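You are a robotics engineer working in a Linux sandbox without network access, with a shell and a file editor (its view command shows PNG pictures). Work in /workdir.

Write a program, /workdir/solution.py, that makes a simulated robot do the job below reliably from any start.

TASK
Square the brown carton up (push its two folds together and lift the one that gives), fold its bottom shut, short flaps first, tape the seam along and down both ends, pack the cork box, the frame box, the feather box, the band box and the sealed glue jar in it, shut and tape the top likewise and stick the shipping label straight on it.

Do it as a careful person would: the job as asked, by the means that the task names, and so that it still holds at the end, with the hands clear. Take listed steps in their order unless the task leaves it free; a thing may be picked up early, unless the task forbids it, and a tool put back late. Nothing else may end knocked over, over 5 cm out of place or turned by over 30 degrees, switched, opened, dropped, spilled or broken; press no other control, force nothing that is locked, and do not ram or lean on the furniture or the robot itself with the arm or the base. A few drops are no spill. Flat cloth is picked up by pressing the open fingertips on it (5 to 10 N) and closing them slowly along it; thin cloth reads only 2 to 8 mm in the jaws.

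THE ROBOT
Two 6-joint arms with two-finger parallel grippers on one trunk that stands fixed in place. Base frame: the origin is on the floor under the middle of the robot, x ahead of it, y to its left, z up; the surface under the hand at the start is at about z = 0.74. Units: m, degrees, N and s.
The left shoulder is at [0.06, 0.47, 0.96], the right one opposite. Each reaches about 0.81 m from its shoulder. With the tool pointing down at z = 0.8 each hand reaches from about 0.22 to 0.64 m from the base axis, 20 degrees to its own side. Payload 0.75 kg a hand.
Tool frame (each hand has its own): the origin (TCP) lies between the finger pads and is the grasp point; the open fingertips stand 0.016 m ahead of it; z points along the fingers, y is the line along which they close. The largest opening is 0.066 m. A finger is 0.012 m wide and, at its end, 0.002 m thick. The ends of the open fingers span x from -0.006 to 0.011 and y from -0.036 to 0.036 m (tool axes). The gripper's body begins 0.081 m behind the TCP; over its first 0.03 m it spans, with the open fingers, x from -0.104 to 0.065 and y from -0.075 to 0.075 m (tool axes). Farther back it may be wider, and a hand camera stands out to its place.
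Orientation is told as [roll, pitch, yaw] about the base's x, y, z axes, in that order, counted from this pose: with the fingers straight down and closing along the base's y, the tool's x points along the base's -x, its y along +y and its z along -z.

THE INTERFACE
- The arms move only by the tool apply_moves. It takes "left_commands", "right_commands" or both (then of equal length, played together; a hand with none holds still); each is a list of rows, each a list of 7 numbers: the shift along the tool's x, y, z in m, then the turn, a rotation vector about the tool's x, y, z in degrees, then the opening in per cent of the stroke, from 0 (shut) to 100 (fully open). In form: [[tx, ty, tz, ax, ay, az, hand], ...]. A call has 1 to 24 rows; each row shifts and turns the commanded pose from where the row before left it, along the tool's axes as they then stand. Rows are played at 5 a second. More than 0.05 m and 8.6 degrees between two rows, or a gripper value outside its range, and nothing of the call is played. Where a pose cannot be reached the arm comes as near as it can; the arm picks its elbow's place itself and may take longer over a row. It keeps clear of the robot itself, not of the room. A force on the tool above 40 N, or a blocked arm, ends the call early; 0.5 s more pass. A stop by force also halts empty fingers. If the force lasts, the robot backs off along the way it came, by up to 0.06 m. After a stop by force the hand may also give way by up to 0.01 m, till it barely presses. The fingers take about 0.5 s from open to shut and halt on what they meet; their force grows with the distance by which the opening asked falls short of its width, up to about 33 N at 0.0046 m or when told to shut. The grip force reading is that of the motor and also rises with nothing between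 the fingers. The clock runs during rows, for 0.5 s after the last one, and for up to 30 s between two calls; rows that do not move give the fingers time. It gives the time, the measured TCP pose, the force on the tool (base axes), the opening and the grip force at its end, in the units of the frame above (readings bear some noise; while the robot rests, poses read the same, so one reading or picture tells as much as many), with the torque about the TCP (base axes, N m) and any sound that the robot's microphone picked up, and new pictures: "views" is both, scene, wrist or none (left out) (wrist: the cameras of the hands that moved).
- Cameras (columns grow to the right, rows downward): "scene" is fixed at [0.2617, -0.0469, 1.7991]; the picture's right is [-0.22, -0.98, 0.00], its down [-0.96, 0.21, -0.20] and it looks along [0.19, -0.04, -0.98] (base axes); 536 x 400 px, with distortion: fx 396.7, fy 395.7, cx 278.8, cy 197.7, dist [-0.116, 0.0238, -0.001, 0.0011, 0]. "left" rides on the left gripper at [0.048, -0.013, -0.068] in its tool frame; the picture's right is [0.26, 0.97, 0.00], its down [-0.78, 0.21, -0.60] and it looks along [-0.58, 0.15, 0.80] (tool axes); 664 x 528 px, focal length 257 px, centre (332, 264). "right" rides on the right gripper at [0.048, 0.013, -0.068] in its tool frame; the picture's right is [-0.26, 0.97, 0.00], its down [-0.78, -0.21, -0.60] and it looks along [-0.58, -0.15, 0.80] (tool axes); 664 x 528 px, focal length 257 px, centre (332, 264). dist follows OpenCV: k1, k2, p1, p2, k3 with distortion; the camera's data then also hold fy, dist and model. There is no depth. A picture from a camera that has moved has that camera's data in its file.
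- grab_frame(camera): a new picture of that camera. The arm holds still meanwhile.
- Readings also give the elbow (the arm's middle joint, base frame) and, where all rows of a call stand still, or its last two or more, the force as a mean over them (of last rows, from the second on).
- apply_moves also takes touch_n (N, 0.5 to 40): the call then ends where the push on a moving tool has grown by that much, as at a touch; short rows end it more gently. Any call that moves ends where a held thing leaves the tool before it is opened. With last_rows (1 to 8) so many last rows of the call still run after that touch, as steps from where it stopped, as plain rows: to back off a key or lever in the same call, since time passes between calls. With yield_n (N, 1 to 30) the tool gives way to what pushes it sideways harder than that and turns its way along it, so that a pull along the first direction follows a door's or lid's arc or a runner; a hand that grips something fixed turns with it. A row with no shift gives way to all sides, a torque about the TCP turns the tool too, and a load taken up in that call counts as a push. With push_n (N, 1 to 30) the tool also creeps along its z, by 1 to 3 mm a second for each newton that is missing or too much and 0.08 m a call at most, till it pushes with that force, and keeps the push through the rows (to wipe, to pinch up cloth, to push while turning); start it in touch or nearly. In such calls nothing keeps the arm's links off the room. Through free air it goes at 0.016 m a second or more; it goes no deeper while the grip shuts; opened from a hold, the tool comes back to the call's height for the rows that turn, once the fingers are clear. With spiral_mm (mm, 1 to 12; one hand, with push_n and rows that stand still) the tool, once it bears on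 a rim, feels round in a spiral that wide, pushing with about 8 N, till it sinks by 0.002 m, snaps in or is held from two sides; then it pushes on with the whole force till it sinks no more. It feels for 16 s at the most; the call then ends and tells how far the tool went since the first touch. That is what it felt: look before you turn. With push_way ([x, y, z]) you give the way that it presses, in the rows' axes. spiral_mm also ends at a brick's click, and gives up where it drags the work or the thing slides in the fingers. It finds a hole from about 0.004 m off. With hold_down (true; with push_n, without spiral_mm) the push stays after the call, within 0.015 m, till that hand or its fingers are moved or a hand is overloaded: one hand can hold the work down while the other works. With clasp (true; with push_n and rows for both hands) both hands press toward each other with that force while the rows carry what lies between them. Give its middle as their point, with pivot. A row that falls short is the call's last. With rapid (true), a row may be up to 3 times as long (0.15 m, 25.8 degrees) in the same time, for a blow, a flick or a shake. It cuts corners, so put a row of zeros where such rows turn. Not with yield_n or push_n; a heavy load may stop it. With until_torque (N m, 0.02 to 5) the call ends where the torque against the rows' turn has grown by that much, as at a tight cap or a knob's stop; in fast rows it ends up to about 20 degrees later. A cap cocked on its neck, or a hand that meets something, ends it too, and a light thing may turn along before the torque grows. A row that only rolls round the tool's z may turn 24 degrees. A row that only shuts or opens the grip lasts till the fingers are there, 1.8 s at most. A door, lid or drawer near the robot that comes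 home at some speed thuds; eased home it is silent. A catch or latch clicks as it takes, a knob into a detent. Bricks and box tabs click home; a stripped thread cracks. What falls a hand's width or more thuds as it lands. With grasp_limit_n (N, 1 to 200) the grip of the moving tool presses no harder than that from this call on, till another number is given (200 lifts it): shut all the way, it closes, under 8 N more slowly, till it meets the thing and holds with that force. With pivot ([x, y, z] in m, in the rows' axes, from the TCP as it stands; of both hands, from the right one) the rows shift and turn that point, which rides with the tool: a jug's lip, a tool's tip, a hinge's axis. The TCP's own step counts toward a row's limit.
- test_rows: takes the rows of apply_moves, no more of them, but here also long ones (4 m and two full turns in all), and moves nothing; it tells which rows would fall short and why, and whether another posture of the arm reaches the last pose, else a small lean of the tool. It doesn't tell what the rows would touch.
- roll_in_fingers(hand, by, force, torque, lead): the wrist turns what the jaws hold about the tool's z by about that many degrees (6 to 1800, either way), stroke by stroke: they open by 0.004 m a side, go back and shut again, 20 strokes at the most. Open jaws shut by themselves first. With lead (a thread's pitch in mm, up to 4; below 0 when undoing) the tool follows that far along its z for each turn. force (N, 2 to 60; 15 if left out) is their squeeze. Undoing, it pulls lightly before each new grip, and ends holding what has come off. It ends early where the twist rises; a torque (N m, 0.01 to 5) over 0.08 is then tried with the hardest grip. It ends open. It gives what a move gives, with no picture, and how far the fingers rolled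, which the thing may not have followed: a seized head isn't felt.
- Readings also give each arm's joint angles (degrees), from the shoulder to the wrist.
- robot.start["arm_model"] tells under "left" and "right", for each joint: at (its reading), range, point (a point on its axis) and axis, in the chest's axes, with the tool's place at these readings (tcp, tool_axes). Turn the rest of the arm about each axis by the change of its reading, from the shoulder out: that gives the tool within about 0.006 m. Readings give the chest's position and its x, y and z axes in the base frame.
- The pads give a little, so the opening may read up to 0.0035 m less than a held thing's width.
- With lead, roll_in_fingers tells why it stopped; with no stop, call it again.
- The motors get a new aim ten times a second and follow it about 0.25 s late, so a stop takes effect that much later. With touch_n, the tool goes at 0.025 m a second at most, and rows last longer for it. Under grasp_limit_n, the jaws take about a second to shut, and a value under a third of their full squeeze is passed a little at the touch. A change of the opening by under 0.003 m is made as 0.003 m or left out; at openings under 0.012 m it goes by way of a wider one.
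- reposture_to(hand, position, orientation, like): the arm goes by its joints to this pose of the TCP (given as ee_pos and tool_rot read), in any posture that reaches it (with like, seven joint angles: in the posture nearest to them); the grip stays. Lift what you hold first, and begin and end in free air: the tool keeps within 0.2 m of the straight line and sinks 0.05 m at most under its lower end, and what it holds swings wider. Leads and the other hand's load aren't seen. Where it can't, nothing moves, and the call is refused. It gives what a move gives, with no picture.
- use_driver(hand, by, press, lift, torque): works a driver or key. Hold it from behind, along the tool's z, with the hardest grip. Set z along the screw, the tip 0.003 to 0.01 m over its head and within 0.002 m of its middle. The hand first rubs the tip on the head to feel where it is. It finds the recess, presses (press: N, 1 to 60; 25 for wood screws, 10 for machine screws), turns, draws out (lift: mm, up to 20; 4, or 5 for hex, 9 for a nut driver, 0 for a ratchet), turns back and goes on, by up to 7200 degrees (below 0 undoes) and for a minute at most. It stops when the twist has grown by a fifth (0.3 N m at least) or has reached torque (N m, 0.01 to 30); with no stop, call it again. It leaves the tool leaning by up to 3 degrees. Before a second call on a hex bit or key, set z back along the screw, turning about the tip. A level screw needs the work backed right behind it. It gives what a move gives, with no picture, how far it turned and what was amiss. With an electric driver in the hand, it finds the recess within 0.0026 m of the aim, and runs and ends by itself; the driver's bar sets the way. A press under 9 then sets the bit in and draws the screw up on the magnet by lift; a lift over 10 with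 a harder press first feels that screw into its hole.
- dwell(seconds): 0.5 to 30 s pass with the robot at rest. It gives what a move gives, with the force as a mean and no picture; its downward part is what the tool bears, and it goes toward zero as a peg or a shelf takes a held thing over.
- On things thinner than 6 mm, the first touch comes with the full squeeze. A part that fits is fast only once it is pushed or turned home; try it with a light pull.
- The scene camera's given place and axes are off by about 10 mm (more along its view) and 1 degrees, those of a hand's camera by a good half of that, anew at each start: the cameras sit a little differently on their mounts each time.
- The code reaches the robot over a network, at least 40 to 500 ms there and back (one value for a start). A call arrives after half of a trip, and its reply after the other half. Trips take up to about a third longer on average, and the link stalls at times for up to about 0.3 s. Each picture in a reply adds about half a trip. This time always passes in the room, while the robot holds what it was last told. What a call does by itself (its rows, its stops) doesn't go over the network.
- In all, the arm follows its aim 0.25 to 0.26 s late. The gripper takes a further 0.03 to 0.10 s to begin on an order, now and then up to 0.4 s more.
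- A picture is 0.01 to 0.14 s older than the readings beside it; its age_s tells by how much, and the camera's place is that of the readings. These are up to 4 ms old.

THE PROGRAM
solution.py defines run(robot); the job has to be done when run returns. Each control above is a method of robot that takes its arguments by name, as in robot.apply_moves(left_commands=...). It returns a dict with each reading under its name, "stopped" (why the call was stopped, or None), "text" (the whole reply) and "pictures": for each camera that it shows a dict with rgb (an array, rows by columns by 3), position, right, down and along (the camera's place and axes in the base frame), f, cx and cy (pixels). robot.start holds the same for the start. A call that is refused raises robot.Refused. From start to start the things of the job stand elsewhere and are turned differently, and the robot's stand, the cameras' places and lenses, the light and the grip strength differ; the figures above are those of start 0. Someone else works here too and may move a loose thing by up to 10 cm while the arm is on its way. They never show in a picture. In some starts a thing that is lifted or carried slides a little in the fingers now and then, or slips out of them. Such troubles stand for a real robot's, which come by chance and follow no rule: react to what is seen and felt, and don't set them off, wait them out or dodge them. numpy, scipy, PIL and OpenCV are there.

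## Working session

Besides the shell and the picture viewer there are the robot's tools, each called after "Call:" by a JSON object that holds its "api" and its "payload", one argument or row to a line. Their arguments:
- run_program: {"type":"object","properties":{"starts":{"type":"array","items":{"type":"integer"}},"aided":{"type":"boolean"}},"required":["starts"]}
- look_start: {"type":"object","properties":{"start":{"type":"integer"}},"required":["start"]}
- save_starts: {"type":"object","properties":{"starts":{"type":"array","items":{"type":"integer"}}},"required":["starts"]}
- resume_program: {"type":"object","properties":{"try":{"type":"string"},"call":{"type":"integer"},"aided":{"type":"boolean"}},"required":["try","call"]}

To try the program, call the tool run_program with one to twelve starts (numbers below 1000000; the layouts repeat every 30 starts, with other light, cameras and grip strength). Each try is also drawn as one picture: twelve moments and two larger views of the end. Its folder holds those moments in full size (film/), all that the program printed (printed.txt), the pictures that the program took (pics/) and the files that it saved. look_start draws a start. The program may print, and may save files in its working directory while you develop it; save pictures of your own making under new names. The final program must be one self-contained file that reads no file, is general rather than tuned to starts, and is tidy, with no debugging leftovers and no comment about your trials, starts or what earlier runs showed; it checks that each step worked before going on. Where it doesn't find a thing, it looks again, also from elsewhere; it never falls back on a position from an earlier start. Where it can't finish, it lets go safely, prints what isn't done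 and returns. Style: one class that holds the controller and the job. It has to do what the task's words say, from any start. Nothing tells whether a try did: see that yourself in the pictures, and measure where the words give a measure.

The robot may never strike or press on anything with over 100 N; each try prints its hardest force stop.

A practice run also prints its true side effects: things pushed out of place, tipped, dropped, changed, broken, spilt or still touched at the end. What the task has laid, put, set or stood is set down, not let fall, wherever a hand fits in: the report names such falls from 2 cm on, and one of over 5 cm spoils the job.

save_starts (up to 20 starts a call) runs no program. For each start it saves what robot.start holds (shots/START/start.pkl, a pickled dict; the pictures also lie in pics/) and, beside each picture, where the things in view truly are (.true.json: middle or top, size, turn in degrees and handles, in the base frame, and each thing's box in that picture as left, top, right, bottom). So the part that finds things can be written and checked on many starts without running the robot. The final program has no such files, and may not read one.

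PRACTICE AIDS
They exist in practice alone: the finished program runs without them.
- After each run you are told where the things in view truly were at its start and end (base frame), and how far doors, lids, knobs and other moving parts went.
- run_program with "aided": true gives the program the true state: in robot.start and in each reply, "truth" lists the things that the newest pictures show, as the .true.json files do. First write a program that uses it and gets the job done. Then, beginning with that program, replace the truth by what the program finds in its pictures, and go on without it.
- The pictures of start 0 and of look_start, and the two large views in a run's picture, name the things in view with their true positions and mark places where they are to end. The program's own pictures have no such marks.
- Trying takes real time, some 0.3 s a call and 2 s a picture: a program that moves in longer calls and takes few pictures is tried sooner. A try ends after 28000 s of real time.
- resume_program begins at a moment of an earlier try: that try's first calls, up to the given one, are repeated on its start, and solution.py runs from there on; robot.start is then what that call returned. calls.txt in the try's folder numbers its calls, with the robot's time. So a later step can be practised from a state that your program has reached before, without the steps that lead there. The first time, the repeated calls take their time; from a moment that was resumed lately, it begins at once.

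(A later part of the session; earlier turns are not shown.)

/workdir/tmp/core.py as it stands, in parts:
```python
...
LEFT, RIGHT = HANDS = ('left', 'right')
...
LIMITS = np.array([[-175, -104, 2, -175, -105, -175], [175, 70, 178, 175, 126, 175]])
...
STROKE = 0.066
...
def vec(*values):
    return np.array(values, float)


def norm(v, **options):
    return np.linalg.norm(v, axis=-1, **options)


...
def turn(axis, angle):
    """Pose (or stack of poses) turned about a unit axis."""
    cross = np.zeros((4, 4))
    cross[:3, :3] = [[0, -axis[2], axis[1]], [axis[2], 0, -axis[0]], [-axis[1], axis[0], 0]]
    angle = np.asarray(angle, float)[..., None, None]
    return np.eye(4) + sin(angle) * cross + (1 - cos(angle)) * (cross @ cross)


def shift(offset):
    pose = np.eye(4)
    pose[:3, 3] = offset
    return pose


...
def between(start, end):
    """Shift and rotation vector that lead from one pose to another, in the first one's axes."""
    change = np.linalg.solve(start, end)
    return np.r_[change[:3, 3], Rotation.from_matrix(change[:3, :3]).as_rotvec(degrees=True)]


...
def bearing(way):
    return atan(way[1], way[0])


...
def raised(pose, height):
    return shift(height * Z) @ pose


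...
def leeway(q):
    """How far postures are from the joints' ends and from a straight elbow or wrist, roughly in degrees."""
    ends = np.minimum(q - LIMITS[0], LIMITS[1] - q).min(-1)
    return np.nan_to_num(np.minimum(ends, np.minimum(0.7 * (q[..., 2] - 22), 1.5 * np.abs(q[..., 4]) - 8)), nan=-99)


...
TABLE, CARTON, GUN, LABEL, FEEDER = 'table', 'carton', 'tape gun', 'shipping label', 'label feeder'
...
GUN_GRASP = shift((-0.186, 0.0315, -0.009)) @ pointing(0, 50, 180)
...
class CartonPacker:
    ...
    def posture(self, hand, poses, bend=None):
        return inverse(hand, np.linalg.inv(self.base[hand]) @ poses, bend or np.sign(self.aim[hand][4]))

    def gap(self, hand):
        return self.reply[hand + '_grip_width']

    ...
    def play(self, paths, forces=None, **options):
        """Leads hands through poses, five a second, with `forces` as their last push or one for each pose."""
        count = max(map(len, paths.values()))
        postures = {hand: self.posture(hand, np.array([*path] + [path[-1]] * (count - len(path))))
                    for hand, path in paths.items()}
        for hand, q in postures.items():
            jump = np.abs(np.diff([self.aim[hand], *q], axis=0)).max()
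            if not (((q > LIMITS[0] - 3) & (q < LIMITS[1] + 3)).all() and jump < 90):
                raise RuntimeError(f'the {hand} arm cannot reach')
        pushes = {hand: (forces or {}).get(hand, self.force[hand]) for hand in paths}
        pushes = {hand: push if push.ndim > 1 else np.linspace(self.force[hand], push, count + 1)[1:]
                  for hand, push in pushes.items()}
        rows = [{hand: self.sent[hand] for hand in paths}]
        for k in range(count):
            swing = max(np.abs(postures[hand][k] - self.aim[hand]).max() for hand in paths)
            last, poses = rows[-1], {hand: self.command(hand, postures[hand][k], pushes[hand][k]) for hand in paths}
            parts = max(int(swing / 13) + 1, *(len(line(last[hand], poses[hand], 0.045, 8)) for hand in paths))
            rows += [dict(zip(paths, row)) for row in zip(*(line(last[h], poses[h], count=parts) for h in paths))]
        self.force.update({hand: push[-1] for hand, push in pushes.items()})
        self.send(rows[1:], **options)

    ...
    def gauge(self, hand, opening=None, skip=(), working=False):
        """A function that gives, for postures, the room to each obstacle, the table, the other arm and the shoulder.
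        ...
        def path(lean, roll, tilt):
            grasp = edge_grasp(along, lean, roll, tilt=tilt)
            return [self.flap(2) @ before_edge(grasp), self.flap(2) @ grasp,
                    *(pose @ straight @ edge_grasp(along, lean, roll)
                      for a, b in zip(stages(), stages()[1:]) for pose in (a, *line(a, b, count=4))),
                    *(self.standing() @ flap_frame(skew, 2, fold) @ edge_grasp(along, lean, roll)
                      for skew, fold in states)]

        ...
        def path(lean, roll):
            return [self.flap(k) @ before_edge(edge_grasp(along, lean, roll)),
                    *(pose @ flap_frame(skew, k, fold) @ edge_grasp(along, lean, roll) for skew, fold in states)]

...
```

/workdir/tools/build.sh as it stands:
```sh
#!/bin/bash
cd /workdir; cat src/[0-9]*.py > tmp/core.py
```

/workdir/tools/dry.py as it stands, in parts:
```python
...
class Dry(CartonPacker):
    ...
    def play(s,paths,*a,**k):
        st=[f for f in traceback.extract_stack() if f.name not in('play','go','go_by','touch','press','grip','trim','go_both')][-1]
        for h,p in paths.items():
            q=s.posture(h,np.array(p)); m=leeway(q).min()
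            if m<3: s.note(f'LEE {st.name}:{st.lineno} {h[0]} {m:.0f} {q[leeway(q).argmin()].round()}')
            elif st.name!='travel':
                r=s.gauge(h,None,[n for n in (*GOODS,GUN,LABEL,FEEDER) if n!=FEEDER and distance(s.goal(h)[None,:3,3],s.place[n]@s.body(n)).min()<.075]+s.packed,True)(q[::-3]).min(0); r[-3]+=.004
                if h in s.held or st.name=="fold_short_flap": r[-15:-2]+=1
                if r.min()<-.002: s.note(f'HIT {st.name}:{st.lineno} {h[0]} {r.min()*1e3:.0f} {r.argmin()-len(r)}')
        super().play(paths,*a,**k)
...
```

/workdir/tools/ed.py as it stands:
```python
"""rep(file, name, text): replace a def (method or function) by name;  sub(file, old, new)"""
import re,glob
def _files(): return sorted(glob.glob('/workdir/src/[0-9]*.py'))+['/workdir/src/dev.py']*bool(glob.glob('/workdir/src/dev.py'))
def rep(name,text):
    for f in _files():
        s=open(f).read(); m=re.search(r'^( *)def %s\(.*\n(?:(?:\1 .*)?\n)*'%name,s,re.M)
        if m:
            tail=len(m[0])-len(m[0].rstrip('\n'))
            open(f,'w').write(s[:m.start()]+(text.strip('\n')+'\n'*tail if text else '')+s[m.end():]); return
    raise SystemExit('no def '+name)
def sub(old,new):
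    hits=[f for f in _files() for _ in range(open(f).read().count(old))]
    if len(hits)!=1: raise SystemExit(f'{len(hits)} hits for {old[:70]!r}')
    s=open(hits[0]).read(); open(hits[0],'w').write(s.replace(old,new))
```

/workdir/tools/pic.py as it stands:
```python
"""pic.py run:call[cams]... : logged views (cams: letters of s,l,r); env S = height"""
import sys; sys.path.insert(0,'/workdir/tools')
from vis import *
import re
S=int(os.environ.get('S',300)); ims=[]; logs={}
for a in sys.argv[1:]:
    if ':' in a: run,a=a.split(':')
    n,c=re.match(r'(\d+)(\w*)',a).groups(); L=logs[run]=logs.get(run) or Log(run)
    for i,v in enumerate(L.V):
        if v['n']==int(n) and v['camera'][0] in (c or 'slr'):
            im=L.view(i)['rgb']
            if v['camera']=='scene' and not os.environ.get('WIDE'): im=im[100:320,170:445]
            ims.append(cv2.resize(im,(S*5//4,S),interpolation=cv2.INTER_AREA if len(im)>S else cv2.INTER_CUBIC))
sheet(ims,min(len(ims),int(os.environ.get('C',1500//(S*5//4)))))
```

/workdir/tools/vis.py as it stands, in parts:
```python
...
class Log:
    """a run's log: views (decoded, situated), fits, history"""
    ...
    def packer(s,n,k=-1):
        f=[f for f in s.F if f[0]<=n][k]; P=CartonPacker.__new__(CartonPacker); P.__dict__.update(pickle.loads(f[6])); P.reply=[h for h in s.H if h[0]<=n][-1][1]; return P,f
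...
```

```bash
cd /workdir && python3 - <<'EOF'
import sys,re,glob; sys.path.insert(0,'tools')
from ed import *
rep('leeway','')
sub('''    def gap(self, hand):''','''    def leeway(self, hand, q):
        """How far postures are from the joints' ends and from a straight elbow or wrist, roughly in degrees."""
        read = q - self.offset[hand]
        ends, bent = np.minimum(read - LIMITS[0], LIMITS[1] - read).min(-1), np.minimum(np.abs(q), np.abs(read))
        return np.nan_to_num(np.min([ends, 0.7 * (bent[..., 2] - 21), 1.5 * bent[..., 4] - 7], 0), nan=-99)

    def gap(self, hand):''')
for f in glob.glob('src/[0-9]*.py'):
    s=open(f).read(); t=re.sub(r'(?<![\w.])(?<!def )leeway\(','self.leeway(%s, '%('LEFT' if '70_' in f else 'hand'),s); open(f,'w').write(t)
sub('''            if not (((q > LIMITS[0] - 3) & (q < LIMITS[1] + 3)).all() and jump < 90):''','''            low, high = LIMITS + self.offset[hand]
            if not (((q > low - 3) & (q < high + 3)).all() and jump < 90):''')
s=open('tools/dry.py').read(); s=s.replace('leeway(q)','s.leeway(h,q)'); open('tools/dry.py','w').write(s)
EOF
grep -n "leeway" src/*.py | cut -c1-160; tools/build.sh; cat > tmp/t2.py <<'EOF'
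import sys; sys.path.insert(0,'/workdir/tools')
from vis import *
for run,n in (('099_start12',690),('099_start14',750),('099_start17',240),('099_start19',200),('099_start38',280)):
    L=Log(run); P,f=L.packer(n); P.held={}
    rest=P.gun_rest; print(run,rest[:3,3],bearing(rest[:3,0]),P.offset[RIGHT].round(1))
    for droop in (0,8,16):
        grasp=GUN_GRASP@turn(Y,droop); row=[]
        for a in range(-27,28,3):
            tw=shift(grasp[:3, 3]) @ turn(Z, a) @ shift(-grasp[:3, 3])
            q=P.posture(RIGHT,np.array([raised(rest@tw@grasp,u) for u in (0,.02,.035,.05,.07)]),1); row.append(int(P.leeway(RIGHT,q).min()))
        print(droop,'slope %.0f'%np.degrees(np.arcsin(-grasp[2,2])),row)
EOF
python3 tmp/t2.py
```

```text
src/40_motion.py:61:    def leeway(self, hand, q):
src/40_motion.py:245:        margins, room = np.minimum(self.leeway(hand, q).min(0), 20), self.gauge(hand, STROKE, skip, working=True)
src/40_motion.py:254:        margins = np.where(jumps > 150, -99, np.minimum(self.leeway(hand, q).min(1), enough))
src/40_motion.py:290:            if self.leeway(hand, via) < 4 or via[4] * start[4] < 0 or room(via[None]).min() < min(0.02, tight.min()):
src/40_motion.py:332:        if self.leeway(hand, end) < -3:
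src/40_motion.py:357:                if self.leeway(hand, q).min() > min(self.leeway(hand, self.aim[hand]), 3) - 1:
src/50_vision.py:60:                if self.leeway(hand, q) > 14 and room(q[None]).min() > 0.05:
src/70_setup.py:49:        return min(self.leeway(LEFT, q), 1000 * (distance(apply(aim, spheres[:, :3]), STAND)[:, 0] - spheres[:, 3]).min() + 3)
099_start12 [ 0.673 -0.646  0.77 ] 14.478445428132776 [-0.4  0.2  0.1  1.4 -0.3 -0.8]
0 slope 50 [8, 12, 15, 19, 22, 26, 29, 32, 35, 34, 34, 33, 33, 32, 32, 31, 30, 29, 29]
8 slope 42 [21, 24, 26, 29, 32, 34, 34, 33, 33, 32, 32, 31, 31, 30, 29, 28, 28, 27, 26]
16 slope 34 [19, 24, 30, 32, 31, 31, 31, 30, 30, 29, 29, 28, 27, 27, 26, 25, 24, 24, 23]
099_start14 [ 0.654 -0.49   0.767] -1.0657498279600444 [-1.4  0.5  0.3  4.4 -0.6 -1.4]
0 slope 50 [32, 28, 25, 22, 19, 16, 13, 11, 6, 0, -7, 4, 8, 9, 12, 14, 17, 20, 23]
8 slope 42 [37, 37, 37, 32, 26, 20, 14, 9, 3, -2, -8, 3, 9, 15, 21, 26, 32, 35, 37]
16 slope 34 [33, 33, 33, 28, 23, 18, 12, 7, 2, -2, -8, 3, 8, 14, 19, 24, 30, 34, 33]
099_start17 [ 0.682 -0.54   0.767] -3.7640399551955674 [-1.9  0.6  0.   6.6 -1.5  1.5]
0 slope 50 [28, 24, 21, 18, 14, 11, 8, 5, 0, -9, 2, 4, 6, 9, 12, 16, 19, 22, 26]
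8 slope 42 [35, 35, 32, 26, 20, 14, 8, 2, -3, -10, 6, 12, 18, 24, 27, 29, 31, 34, 36]
16 slope 34 [32, 32, 27, 22, 16, 11, 6, 0, -4, -10, 5, 11, 16, 22, 27, 33, 32, 32, 32]Traceback (most recent call last):
  File "/workdir/tmp/t2.py", line 5, in <module>
    rest=P.gun_rest; print(run,rest[:3,3],bearing(rest[:3,0]),P.offset[RIGHT].round(1))
                               ~~~~^^^^^^
TypeError: 'NoneType' object is not subscriptable
```

```bash
cd /workdir && cat > tmp/t2.py <<'EOF'
import sys; sys.path.insert(0,'/workdir/tools')
from vis import *
L=Log('099_start12')
for n in (258,296,669,703):
    P,f=L.packer(n)
    if RIGHT not in P.held: continue
    rest=P.gun_rest; grasp=np.linalg.inv(P.held[RIGHT][1]); print(n,f[0],between(GUN_GRASP,grasp),grasp[:3,3],'slope %.0f'%np.degrees(np.arcsin(-grasp[2,2])))
    q=P.posture(RIGHT,np.array([raised(rest@grasp,u) for u in (0,.035,.07)]),1); g=P.gauge(RIGHT,STROKE,[GUN],True)(q); print(g.min(1),g.argmin(1),g.shape)
for n,r,aim,st in L.H:
    if 660<=n<=703:
        t=[t for t in r.get('truth',[]) or [] if 'gun' in t['name']]
        if t and 'right_ee_pos' in r: print(n,st[-4],r['right_grip_width'],round(1e3*norm(vec(*t[0]['centre'])-r['right_ee_pos'])),t[0]['tilt'],end=' | ')
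EOF
python3 tmp/t2.py; echo; sed 's/ *$//' runs/099_start12/printed.txt | awk '/^STEP 12/{f=1} f' | sed -E 's/ (fb|bb|lb|rb)90//g' | cut -c1-170 | head -16;  sed 's/ *$//' runs/099_start1/printed.txt | awk '/^STEP 12/{f=1} /^STEP 14/{f=0} f' | sed -E 's/ (fb|bb|lb|rb)90//g' | cut -c1-190 | head -50
```

```text
258 258 [-0.004  0.    -0.013 -0.136  1.533  0.415] [-0.197  0.031 -0.002] slope 48
[-0.     0.035  0.07 ] [29 29 29] (3, 32)
296 295 [-0.004  0.    -0.013 -0.136  1.533  0.415] [-0.197  0.031 -0.002] slope 48
[-0.     0.035  0.07 ] [29 29 29] (3, 32)
669 669 [-0.003 -0.    -0.     0.378  9.626 -0.073] [-0.188  0.032 -0.011] slope 40
[-0.004  0.031  0.066] [17 17 17] (3, 20)
703 669 [-0.003 -0.    -0.     0.378  9.626 -0.073] [-0.188  0.032 -0.011] slope 40
[-0.004  0.031  0.066] [17 17 17] (3, 20)
660 trim 0.066 52 0 | 661 look 0.066 52 0 | 662 go 0.066 48 0 | 663 go 0.066 43 0 | 664 grip 0.0221 43 0 | 665 take_gun 0.0219 48 49 | 666 travel 0.0219 45 88 | 667 travel 0.0219 46 99 | 668 look 0.0219 46 99 | 669 look 0.0219 46 99 | 670 go 0.0219 46 89 | 671 trim 0.0219 46 90 | 672 go 0.0219 46 90 | 673 press 0.0235 47 90 | 674 go 0.0237 47 90 | 675 go 0.0221 48 89 | 676 go 0.0219 49 90 | 677 go 0.0219 51 90 | 678 go 0.0219 51 90 | 679 press 0.0219 51 90 | 680 go 0.0219 51 89 | 681 press 0.0219 51 89 | 682 go 0.0219 51 89 | 683 go 0.0219 51 89 | 684 go 0.0219 52 89 | 685 travel 0.0219 52 89 | 686 go 0.0219 52 89 | 687 press 0.0219 53 89 | 688 go 0.0219 52 89 | 689 press 0.0219 52 90 | 690 lay_tape 0.0219 55 90 | 691 go 0.0219 55 90 | 692 trim 0.0219 56 90 | 693 go 0.0219 55 90 | 694 press 0.0225 56 89 | 695 go 0.0228 56 89 | 696 go 0.0232 55 89 | 697 go 0.0232 56 90 | 698 go 0.0232 55 89 | 699 press 0.0232 55 89 | 700 withdraw 0.0232 55 89 | 701 travel 0.0232 55 89 |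 702 travel 0.0232 55 89 | 703 travel 0.0232 55 89 | 
STEP 12 shut and tape the top call 640 21:42:03 cpu 102 pics 229
  643 see carto sh0.83 x1 d1 at 381,-131,793/-42 nz90 err 0,0,-0/0.2 sq 88(92) bt-27 ft-29 lt84 rt87
  648 near at 385,-132,793/-41 nz90 err -4,0,-0/0.1 sq 88(92) bt90 rt90 lt90 l e3,-1,4 F2,-2,6 r e1,1,-1 F3,4,7
  656 see carto sh0.90 x1 d3 at 385,-131,793/-41 nz90 err -1,1,-0/0.0 sq 88(92) lt90 bt90 ft90 rt90
  658 see tape  sh0.85 x1 d0 err 4,1,-0/-0
  661 see tape  sh0.75 x1 d0 err 4,1,-0/-1
  668 grip 0.51 [  1.  -1. -30.  -0.  10.  -0.] err 1,-0,-6/1 tilt99 l e-3,-2,2 F1,-6,22 r e-1,-1,-2 F0,1,-1
  669 see carto sh0.75 x1 d3 at 385,-131,793/-41 nz90 err 0,-1,-0/0.0 sq 88(92) lt90 bt90 ft90 rt90
  672 wall err -0,0,-5/-1 tilt90 l e-3,-2,2 F1,-6,22 r e2,-0,-1 F12,1,-5
  680 top err 1,0,-3/4 tilt89 l e-3,-2,2 F1,-7,20 r e-0,-3,-2 F7,2,8
  687 edge at 385,-131,793/-41 nz90 err 0,-1,-0/0.0 sq 88(92) ft90 lt90 rt90 bt90 l e1,1,3 F3,-4,26 r e0,-2,-1 F0,-6,7
  694 near err 2,-1,1/1 tilt89 l e1,1,3 F1,-5,23 r e1,-2,-1 F-5,3,-2
  NOTE 696 heard: snap
Mishap: the right hand has no room to work.
  702 MISHAP seal:1897 put_gun_back:1784 gun_twist:1759 best:786 at 385,-131,793/-41 nz90 err 0,-1,-0/-0.2 sq 88(92) lt90 ft90 bt90 rt90 r e0,-2,-1 F-0,2,-8
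While clearing the right hand: the right hand has no room to work.
STEP 12 shut and tape the top call 723 21:45:46 cpu 164 pics 260
  727 see carto sh0.88 x1 d2 at 381,-132,795/-40 nz90 err -2,1,-0/-0.3 sq 88(93) bt-28 ft-28 lt90 rt87
  732 near at 383,-131,795/-40 nz90 err -4,-0,-0/-0.2 sq 88(93) bt90 rt90 lt90 l e1,1,2 F-4,7,4 r e1,2,-1 F5,1,7
  740 see carto sh0.87 x1 d2 at 382,-131,795/-40 nz90 err -2,1,-0/-0.3 sq 88(93) lt90 bt90 ft90 rt90
  742 see tape  sh0.82 x1 d0 err 1,1,-0/-0
  745 see tape  sh0.71 x1 d1 err 2,1,-0/-0
  752 grip 0.54 [-3. -1.  8.  0. -2. -0.] err -4,-3,-2/9 tilt88 l e-3,-1,1 F2,-9,22 r e-2,1,-3 F-8,-3,-6
  753 see carto sh0.82 x1 d2 at 382,-131,795/-40 nz90 err -1,1,-0/-1.3 sq 88(93) lt90 bt90 ft90 rt90
  756 wall err -4,-3,-2/2 tilt91 l e-3,-1,1 F2,-8,22 r e1,-1,-1 F11,1,-5
  766 top err -5,-5,1/-40 tilt96 l e-3,-1,0 F2,-2,19 r e-0,-5,2 F7,1,16
  NOTE 770 heard: snap
  773 edge at 382,-131,795/-40 nz90 err -1,1,-0/-1.3 sq 88(93) ft91 lt102 rt96 bt90 l e0,1,2 F1,-2,26 r e1,-4,1 F0,-6,14
  782 near err -3,-4,3/-5 tilt93 l e-0,1,3 F-2,-2,22 r e5,-3,-1 F-9,9,-0
  798 grip 0.86 [  4.  -2. -25.   0.   8.  -1.] err 1,1,-1/-0 tilt9 r e-1,-1,-1 F1,-0,-1
  804 see tape  sh0.86 x1 d5 err 2,0,-0/-1
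  808 tape [0.93 0.11 0.  ] [92. 94. 90. 91. 90. 91. 90. 89. 90.] at 383,-132,795/-40 nz90 err -0,0,-0/-0.3 sq 88(92) rt88 lt90 bt50 ft54 l e-1,3,-4 F-1,7,-0 r e-2,-2,1 F-10,1,-1
Mishap: the tape does not run all the way.
  808 MISHAP seal:1898 inspect_tape:1883 at 383,-132,795/-40 nz90 err -0,0,-0/-0.3 sq 88(92) rt88 lt90 bt50 ft54 l e-1,3,-4 F-1,7,-0 r e-2,-2,1 F-10,1,-1
  813 see carto sh0.82 x1 d1 ?
  821 see tape  sh0.85 x1 d0 err 2,0,-0/-1
  824 see tape  sh0.68 x1 d1 err 3,0,-0/-1
  831 grip 0.53 [-2. -1.  6.  1. -1.  0.] err -4,-3,-2/14 tilt89 l e-2,-1,2 F1,-3,21 r e-3,-1,-3 F0,-1,-1
  832 see carto sh0.81 x1 d2 at 383,-131,795/-40 nz90 err -1,1,-1/0.0 sq 88(91) lt90 ft90 bt90 rt90
  835 wall err -4,-3,-1/5 tilt92 l e-2,-1,2 F-0,-2,23 r e3,-1,2 F11,2,-5
  845 top err -5,-3,1/-25 tilt93 l e-2,-0,2 F-0,-2,20 r e0,-2,2 F8,2,13
  852 edge at 383,-131,795/-40 nz90 err -1,0,-1/-0.1 sq 88(91) ft91 lt98 rt95 bt90 l e1,0,3 F6,-7,25 r e1,-1,-0 F-1,-6,14
  859 near err -3,-2,1/-1 tilt89 l e1,0,3 F6,-7,24 r e1,-2,1 F-7,8,-2
  NOTE 861 heard: snap, rip, snap
  871 grip 0.85 [ 3. -0. -9. -0.  3. -0.] err 1,1,1/0 tilt4 r e-2,-2,-0 F2,-0,-2
  877 see tape  sh0.84 x1 d6 err 2,1,-0/-1
  881 tape [0.93 1.   0.93] [91. 89. 90. 88. 90. 91. 90. 89. 90.] at 383,-131,795/-40 nz90 err -0,1,-1/-0.2 sq 88(91) rt93 lt96 bt90 ft91 l e-0,4,-2 F0,4,1 r e-1,0,1 F-10,1,-1
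STEP 13 lay the label on call 881 21:55:37 cpu 175 pics 298
  882 see carto sh0.85 x1 d1 at 383,-131,795/-40 nz90 err -1,1,-1/-0.5 sq 88(91) rt93 lt96 bt90 ft91
  889 see carto sh0.83 x1 d3 at 363,-155,795/-41 nz90 err -1,-1,-1/-0.1 sq 88(91) ft91 lt96 rt93 bt90
  895 see shipp sh0.92 x1 d2 yaw 19(19.1) off -0,2,0 tilt0 [0.814, 0.816]
  899 shut yaw 20(19.1) off 2,1,8 tilt0 [0.815, 0.831] l e3,-2,4 F-4,5,6
  905 see carto sh0.87 x1 d1 at 363,-155,795/-41 nz90 err -1,-0,-1/-0.1 sq 88(91) rt93 ft91 lt96 bt90
  907 grip 0.95 [ 0.  3.  3. -0. -2. -0.] yaw -40(-40.5) off -10,2,-29 tilt39 [0.887, 0.954] l e1,0,3 F-4,4,2 r e-2,-0,1 F-11,-4,-1
  925 free yaw -41(-40.8) off 1,1,1 tilt0 [0.844, 0.846] l e2,1,-3 F5,-5,-4 r e-0,1,0 F-2,-0,-4
```

```bash
cd /workdir && cat tools/tape.py | head -30; python3 tools/tape.py 099_start1 753 784 2>&1 | cut -c1-200 | head -40; S=400 python3 tools/pic.py 099_start1:808
```

```text
"""tape.py run:callcam ... : unfolded strip (far wall, top, near wall) as seen in logged views"""
import sys; sys.path.insert(0,'/workdir/tools')
from vis import *
import re
ims=[]; logs={}
for a in sys.argv[1:]:
    if ':' in a: run,a=a.split(':')
    n,c=re.match(r'(\d+)(\w*)',a).groups(); L=logs[run]=logs.get(run) or Log(run); P,f=L.packer(int(n))
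    C=f[5][1] if f[1]==CARTON else P.place[CARTON]
    if C[2,2]<-.5: C=C@turn(Y,180)
    s,y=np.meshgrid(np.arange(-.21,.21,.0007),np.arange(.07,-.07,-.0007)); pts=apply(C,np.stack([np.clip(s,-END,END),y,FACE-np.maximum(abs(s)-END,0)],-1))
    for i,v in enumerate(L.V):
        if v['n']==int(n) and v['camera'][0] in (c or 'slr'):
            v=L.view(i); im=sample(v['rgb'],project(v,pts)); ok=in_sight(v,pts.reshape(-1,3),(C@block((0,0,0),(.213,.153,.1)))[None]).reshape(s.shape); im[~ok]=0
            h=cv2.cvtColor(cv2.GaussianBlur((im*v['gains']).astype(np.float32),(0,0),2),cv2.COLOR_RGB2HSV)[...,0]; g=cv2.applyColorMap(np.uint8(np.clip((h-18)*9,0,255)),cv2.COLORMAP_JET); g[~ok]=0
            im[100,::6]=255; im[::4,[145,455,74,526]]=255; ims+=[im,g]
sheet(ims,2)
Traceback (most recent call last):
  File "/workdir/tools/tape.py", line 8, in <module>
    n,c=re.match(r'(\d+)(\w*)',a).groups(); L=logs[run]=logs.get(run) or Log(run); P,f=L.packer(int(n))
                                                                         ~~~^^^^^
  File "/workdir/tools/vis.py", line 24, in __init__
    s.d=glob.glob(f'/workdir/runs/{run}')[0]; s.V,s.F,s.H=pickle.load(open(s.d+'/log.pkl','rb'))
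        ~~~~~~~~~~~~~~~~~~~~~~~~~~~~~~~~~^^^
IndexError: list index out of range
```

View /workdir/tmp/a.png

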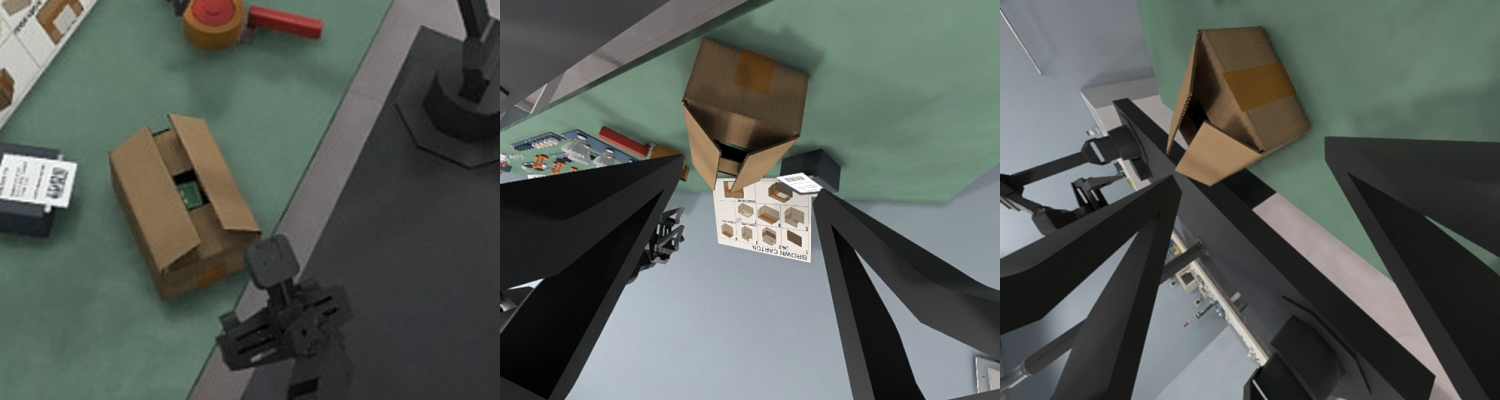

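```bash
cd /workdir && ls && wc -l src/*.py && cat tools/mk.sh && cat src/dev.py | head -80
```

```text
__pycache__
exp
old
pics
runs
shots
solution.py
src
start0
tmp
tools
    26 src/00_head.py
   155 src/10_geom.py
   195 src/20_shapes.py
   143 src/30_image.py
   366 src/40_motion.py
   247 src/50_vision.py
   158 src/60_goods.py
   166 src/70_setup.py
   145 src/72_stand.py
   299 src/74_shut.py
   144 src/76_pack.py
   103 src/78_label.py
    80 src/90_run.py
    92 src/dev.py
  2319 total
#!/bin/bash
# mk.sh [stop] [run step]   (env RETRY=1)
cd /workdir; tools/build.sh; cat tmp/core.py src/dev.py > solution.py; echo "STOP=${1:-99}; RETRY=${RETRY:-0}" >> solution.py
if [ -n "$2" ]; then python3 -c "
import pickle,zlib,sys
m=pickle.load(open('runs/$2/marks.pkl','rb'))[$3]; print('STATE=',repr(zlib.compress(pickle.dumps(m)))); print('resume at call',m[1],file=sys.stderr)" >> solution.py; fi
python3 -m py_compile solution.py

import pickle, time, traceback, zlib, resource
np.set_printoptions(precision=3, suppress=True, linewidth=200)
F = lambda v, k=1: ','.join('%.0f' % (x * k) for x in v)
TRUE = {CARTON: 'brown carton', GUN: 'red tape gun', JAR: 'sealed glue jar'}


class Spy:
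    def __init__(s, robot):
        s.r, s.start, s.Refused, s.n, s.T, s.hist = robot, robot.start, robot.Refused, 0, {}, []

    def __getattr__(s, name):
        def call(**k):
            r = getattr(s.r, name)(**k); s.n += 1
            if r.get('truth'): s.T = {t['name']: t for t in r['truth']}
            s.hist.append((s.n, {a: b for a, b in r.items() if a != 'pictures'}, dict(s.P.aim), [f.name for f in traceback.extract_stack()][-8:]))
            x = [l[:160] for l in r['text'].split('\n') if not l.startswith(('time_s', 'left_', 'right_', 'chest', 'left joints allow', 'right joints allow', 'stops so far', 'heard: rip'))]
            if x and name != 'grab_frame': print('  NOTE', s.n, *x)
            return r
        return call


class Dev(CartonPacker):
    sh = np.zeros(3); views = []; fits = []; marks = {}

    def true_carton(s):
        T = {k.replace('brown carton ', ''): t for k, t in s.robot.T.items() if 'brown carton' in k}
        a = [180 - t['now'] if k == 'back wall' else t['now'] for k, t in T.items() if 'wall' in k]
        if len(T) < 4 or not a: return None
        d, o = vec(cos(a[0]), 0, sin(a[0])), vec(sin(a[0]), 0, -cos(a[0])); A, P = [], []
        W = {'front': -.075 * d - .00175 * Z, 'back': .075 * d + .00175 * Z, 'left': -.105 * X - .00175 * o, 'right': .105 * X + .00175 * o}
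        for k, t in T.items():
            w = k.split()
            if k == 'brown carton': A.append(W['front']); P.append(t['centre'])
            elif w[-1] == 'wall': A.append(W[w[0]]); P.append(t['centre'])
            elif w[-1] == 'flap': A.append(W[w[0]] + Y * (.0505 if w[0] in ('front', 'back') else .047) * (1 if w[1] == 'top' else -1)); P.append(t['pivot'])
        A, P = np.array(A), np.array(P); R = Rotation.align_vectors(P - P.mean(0), A - A.mean(0))[0].as_matrix()
        return P.mean(0) - R @ A.mean(0) + s.sh, R, a[0], ' '.join(k[0] + k.split()[1][0] + '%.0f' % t['now'] for k, t in sorted(T.items(), key=lambda x: x[0].split()[1:2]) if 'flap' in k and abs(t['now']) > 2)

    def err(s, name):
        p = s.pose_of(name)
        if name == CARTON:
            t = s.true_carton()
            if not t: return '?'
            return f'at {F(t[0], 1e3)}/{bearing(t[1][:, 0]):.0f} nz{np.degrees(np.arcsin(t[1][2, 1])):.0f} err {F(p[:3, 3] - t[0], 1e3)}/{wrap(bearing(p[:3, 0]) - bearing(t[1][:, 0]), 180):.1f} sq {t[2]:.0f}({s.bends[0]:.0f}) {t[3]}'
        t = s.robot.T.get(TRUE.get(name, name))
        if not t: return '?'
        if name == LABEL: return f"yaw {t['yaw'] + 90:.0f}({bearing(p[:3, 0]):.1f}) off {F((vec(*t['centre']) + s.sh - p[:3, 3]) @ p[:3, :3], 1e3)} tilt{t['tilt']} {t['foot_top_z']}"
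        return f"err {F(apply(p, vec(-.1405, .0495, 0) * (name == GUN)) - t['centre'] - s.sh, 1e3)}/{wrap(bearing(p[:3, 0]) - t['yaw'], 90) * (name != JAR):.0f}" + f" tilt{t['tilt']}" * bool(t['tilt'])

    def trace(s, tag='', name=CARTON):
        if not isinstance(s.robot, Spy): return
        if tag == 'MISHAP': import sys; tag += ' ' + ' '.join(f'{f.name}:{f.lineno}' for f in traceback.extract_tb(sys.exc_info()[2])[1:])
        if s.err(name) == '?' and 'truth' in s.robot.start: s.robot.grab_frame(camera='scene')
        print(' ', s.robot.n, tag, s.err(name), *[h[0] + ' e' + F(s.tool(h)[:3, 3] - s.goal(h)[:3, 3], 1e3) + ' F' + F(s.reply[h + '_ft_force']) for h in HANDS if abs(s.goal(h)[1, 3]) < .55])

    def look(s, *c):
        V = super().look(*c)
        for v in V: v['id'] = len(s.views); s.views.append({**v, 'n': s.robot.n, 'rgb': cv2.imencode('.png', v['rgb'])[1], 'truth': s.robot.T})
        return V

    def state(s): return pickle.dumps({k: v for k, v in s.__dict__.items() if k not in ('robot', 'reply')})

    def fit(s, name, views, *a, **k):
        r = super().fit(name, views, *a, **k); s.share = r[0]
        s.fits.append((s.robot.n, name, [v['id'] for v in views], a, k, r, s.state())); return r

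    def see(s, name, *a, **k):
        n = len(s.fits); r = super().see(name, *a, **k)
        print(' ', s.robot.n, 'see', name[:5], 'sh%.2f x%d d%.0f' % (s.share, len(s.fits) - n, r * 1e3), s.err(name)); return r

    def survey(s):
        super().survey(); T = {k: t for v in s.views for k, t in v['truth'].items()}
        if T:
            s.sh = np.mean([s.place[n][:3, 3] - T[TRUE.get(n, n)]['centre'] for n in (*GOODS, LABEL)], 0); s.robot.T = T
            print('  sh', F(s.sh, 1e3), 'edges', s.edges, *[n[:3] + ' ' + s.err(n) for n in s.place if n != FEEDER])


def run(robot):
    spy = Spy(robot); spy.P = P = Dev(spy); k0 = 0
```

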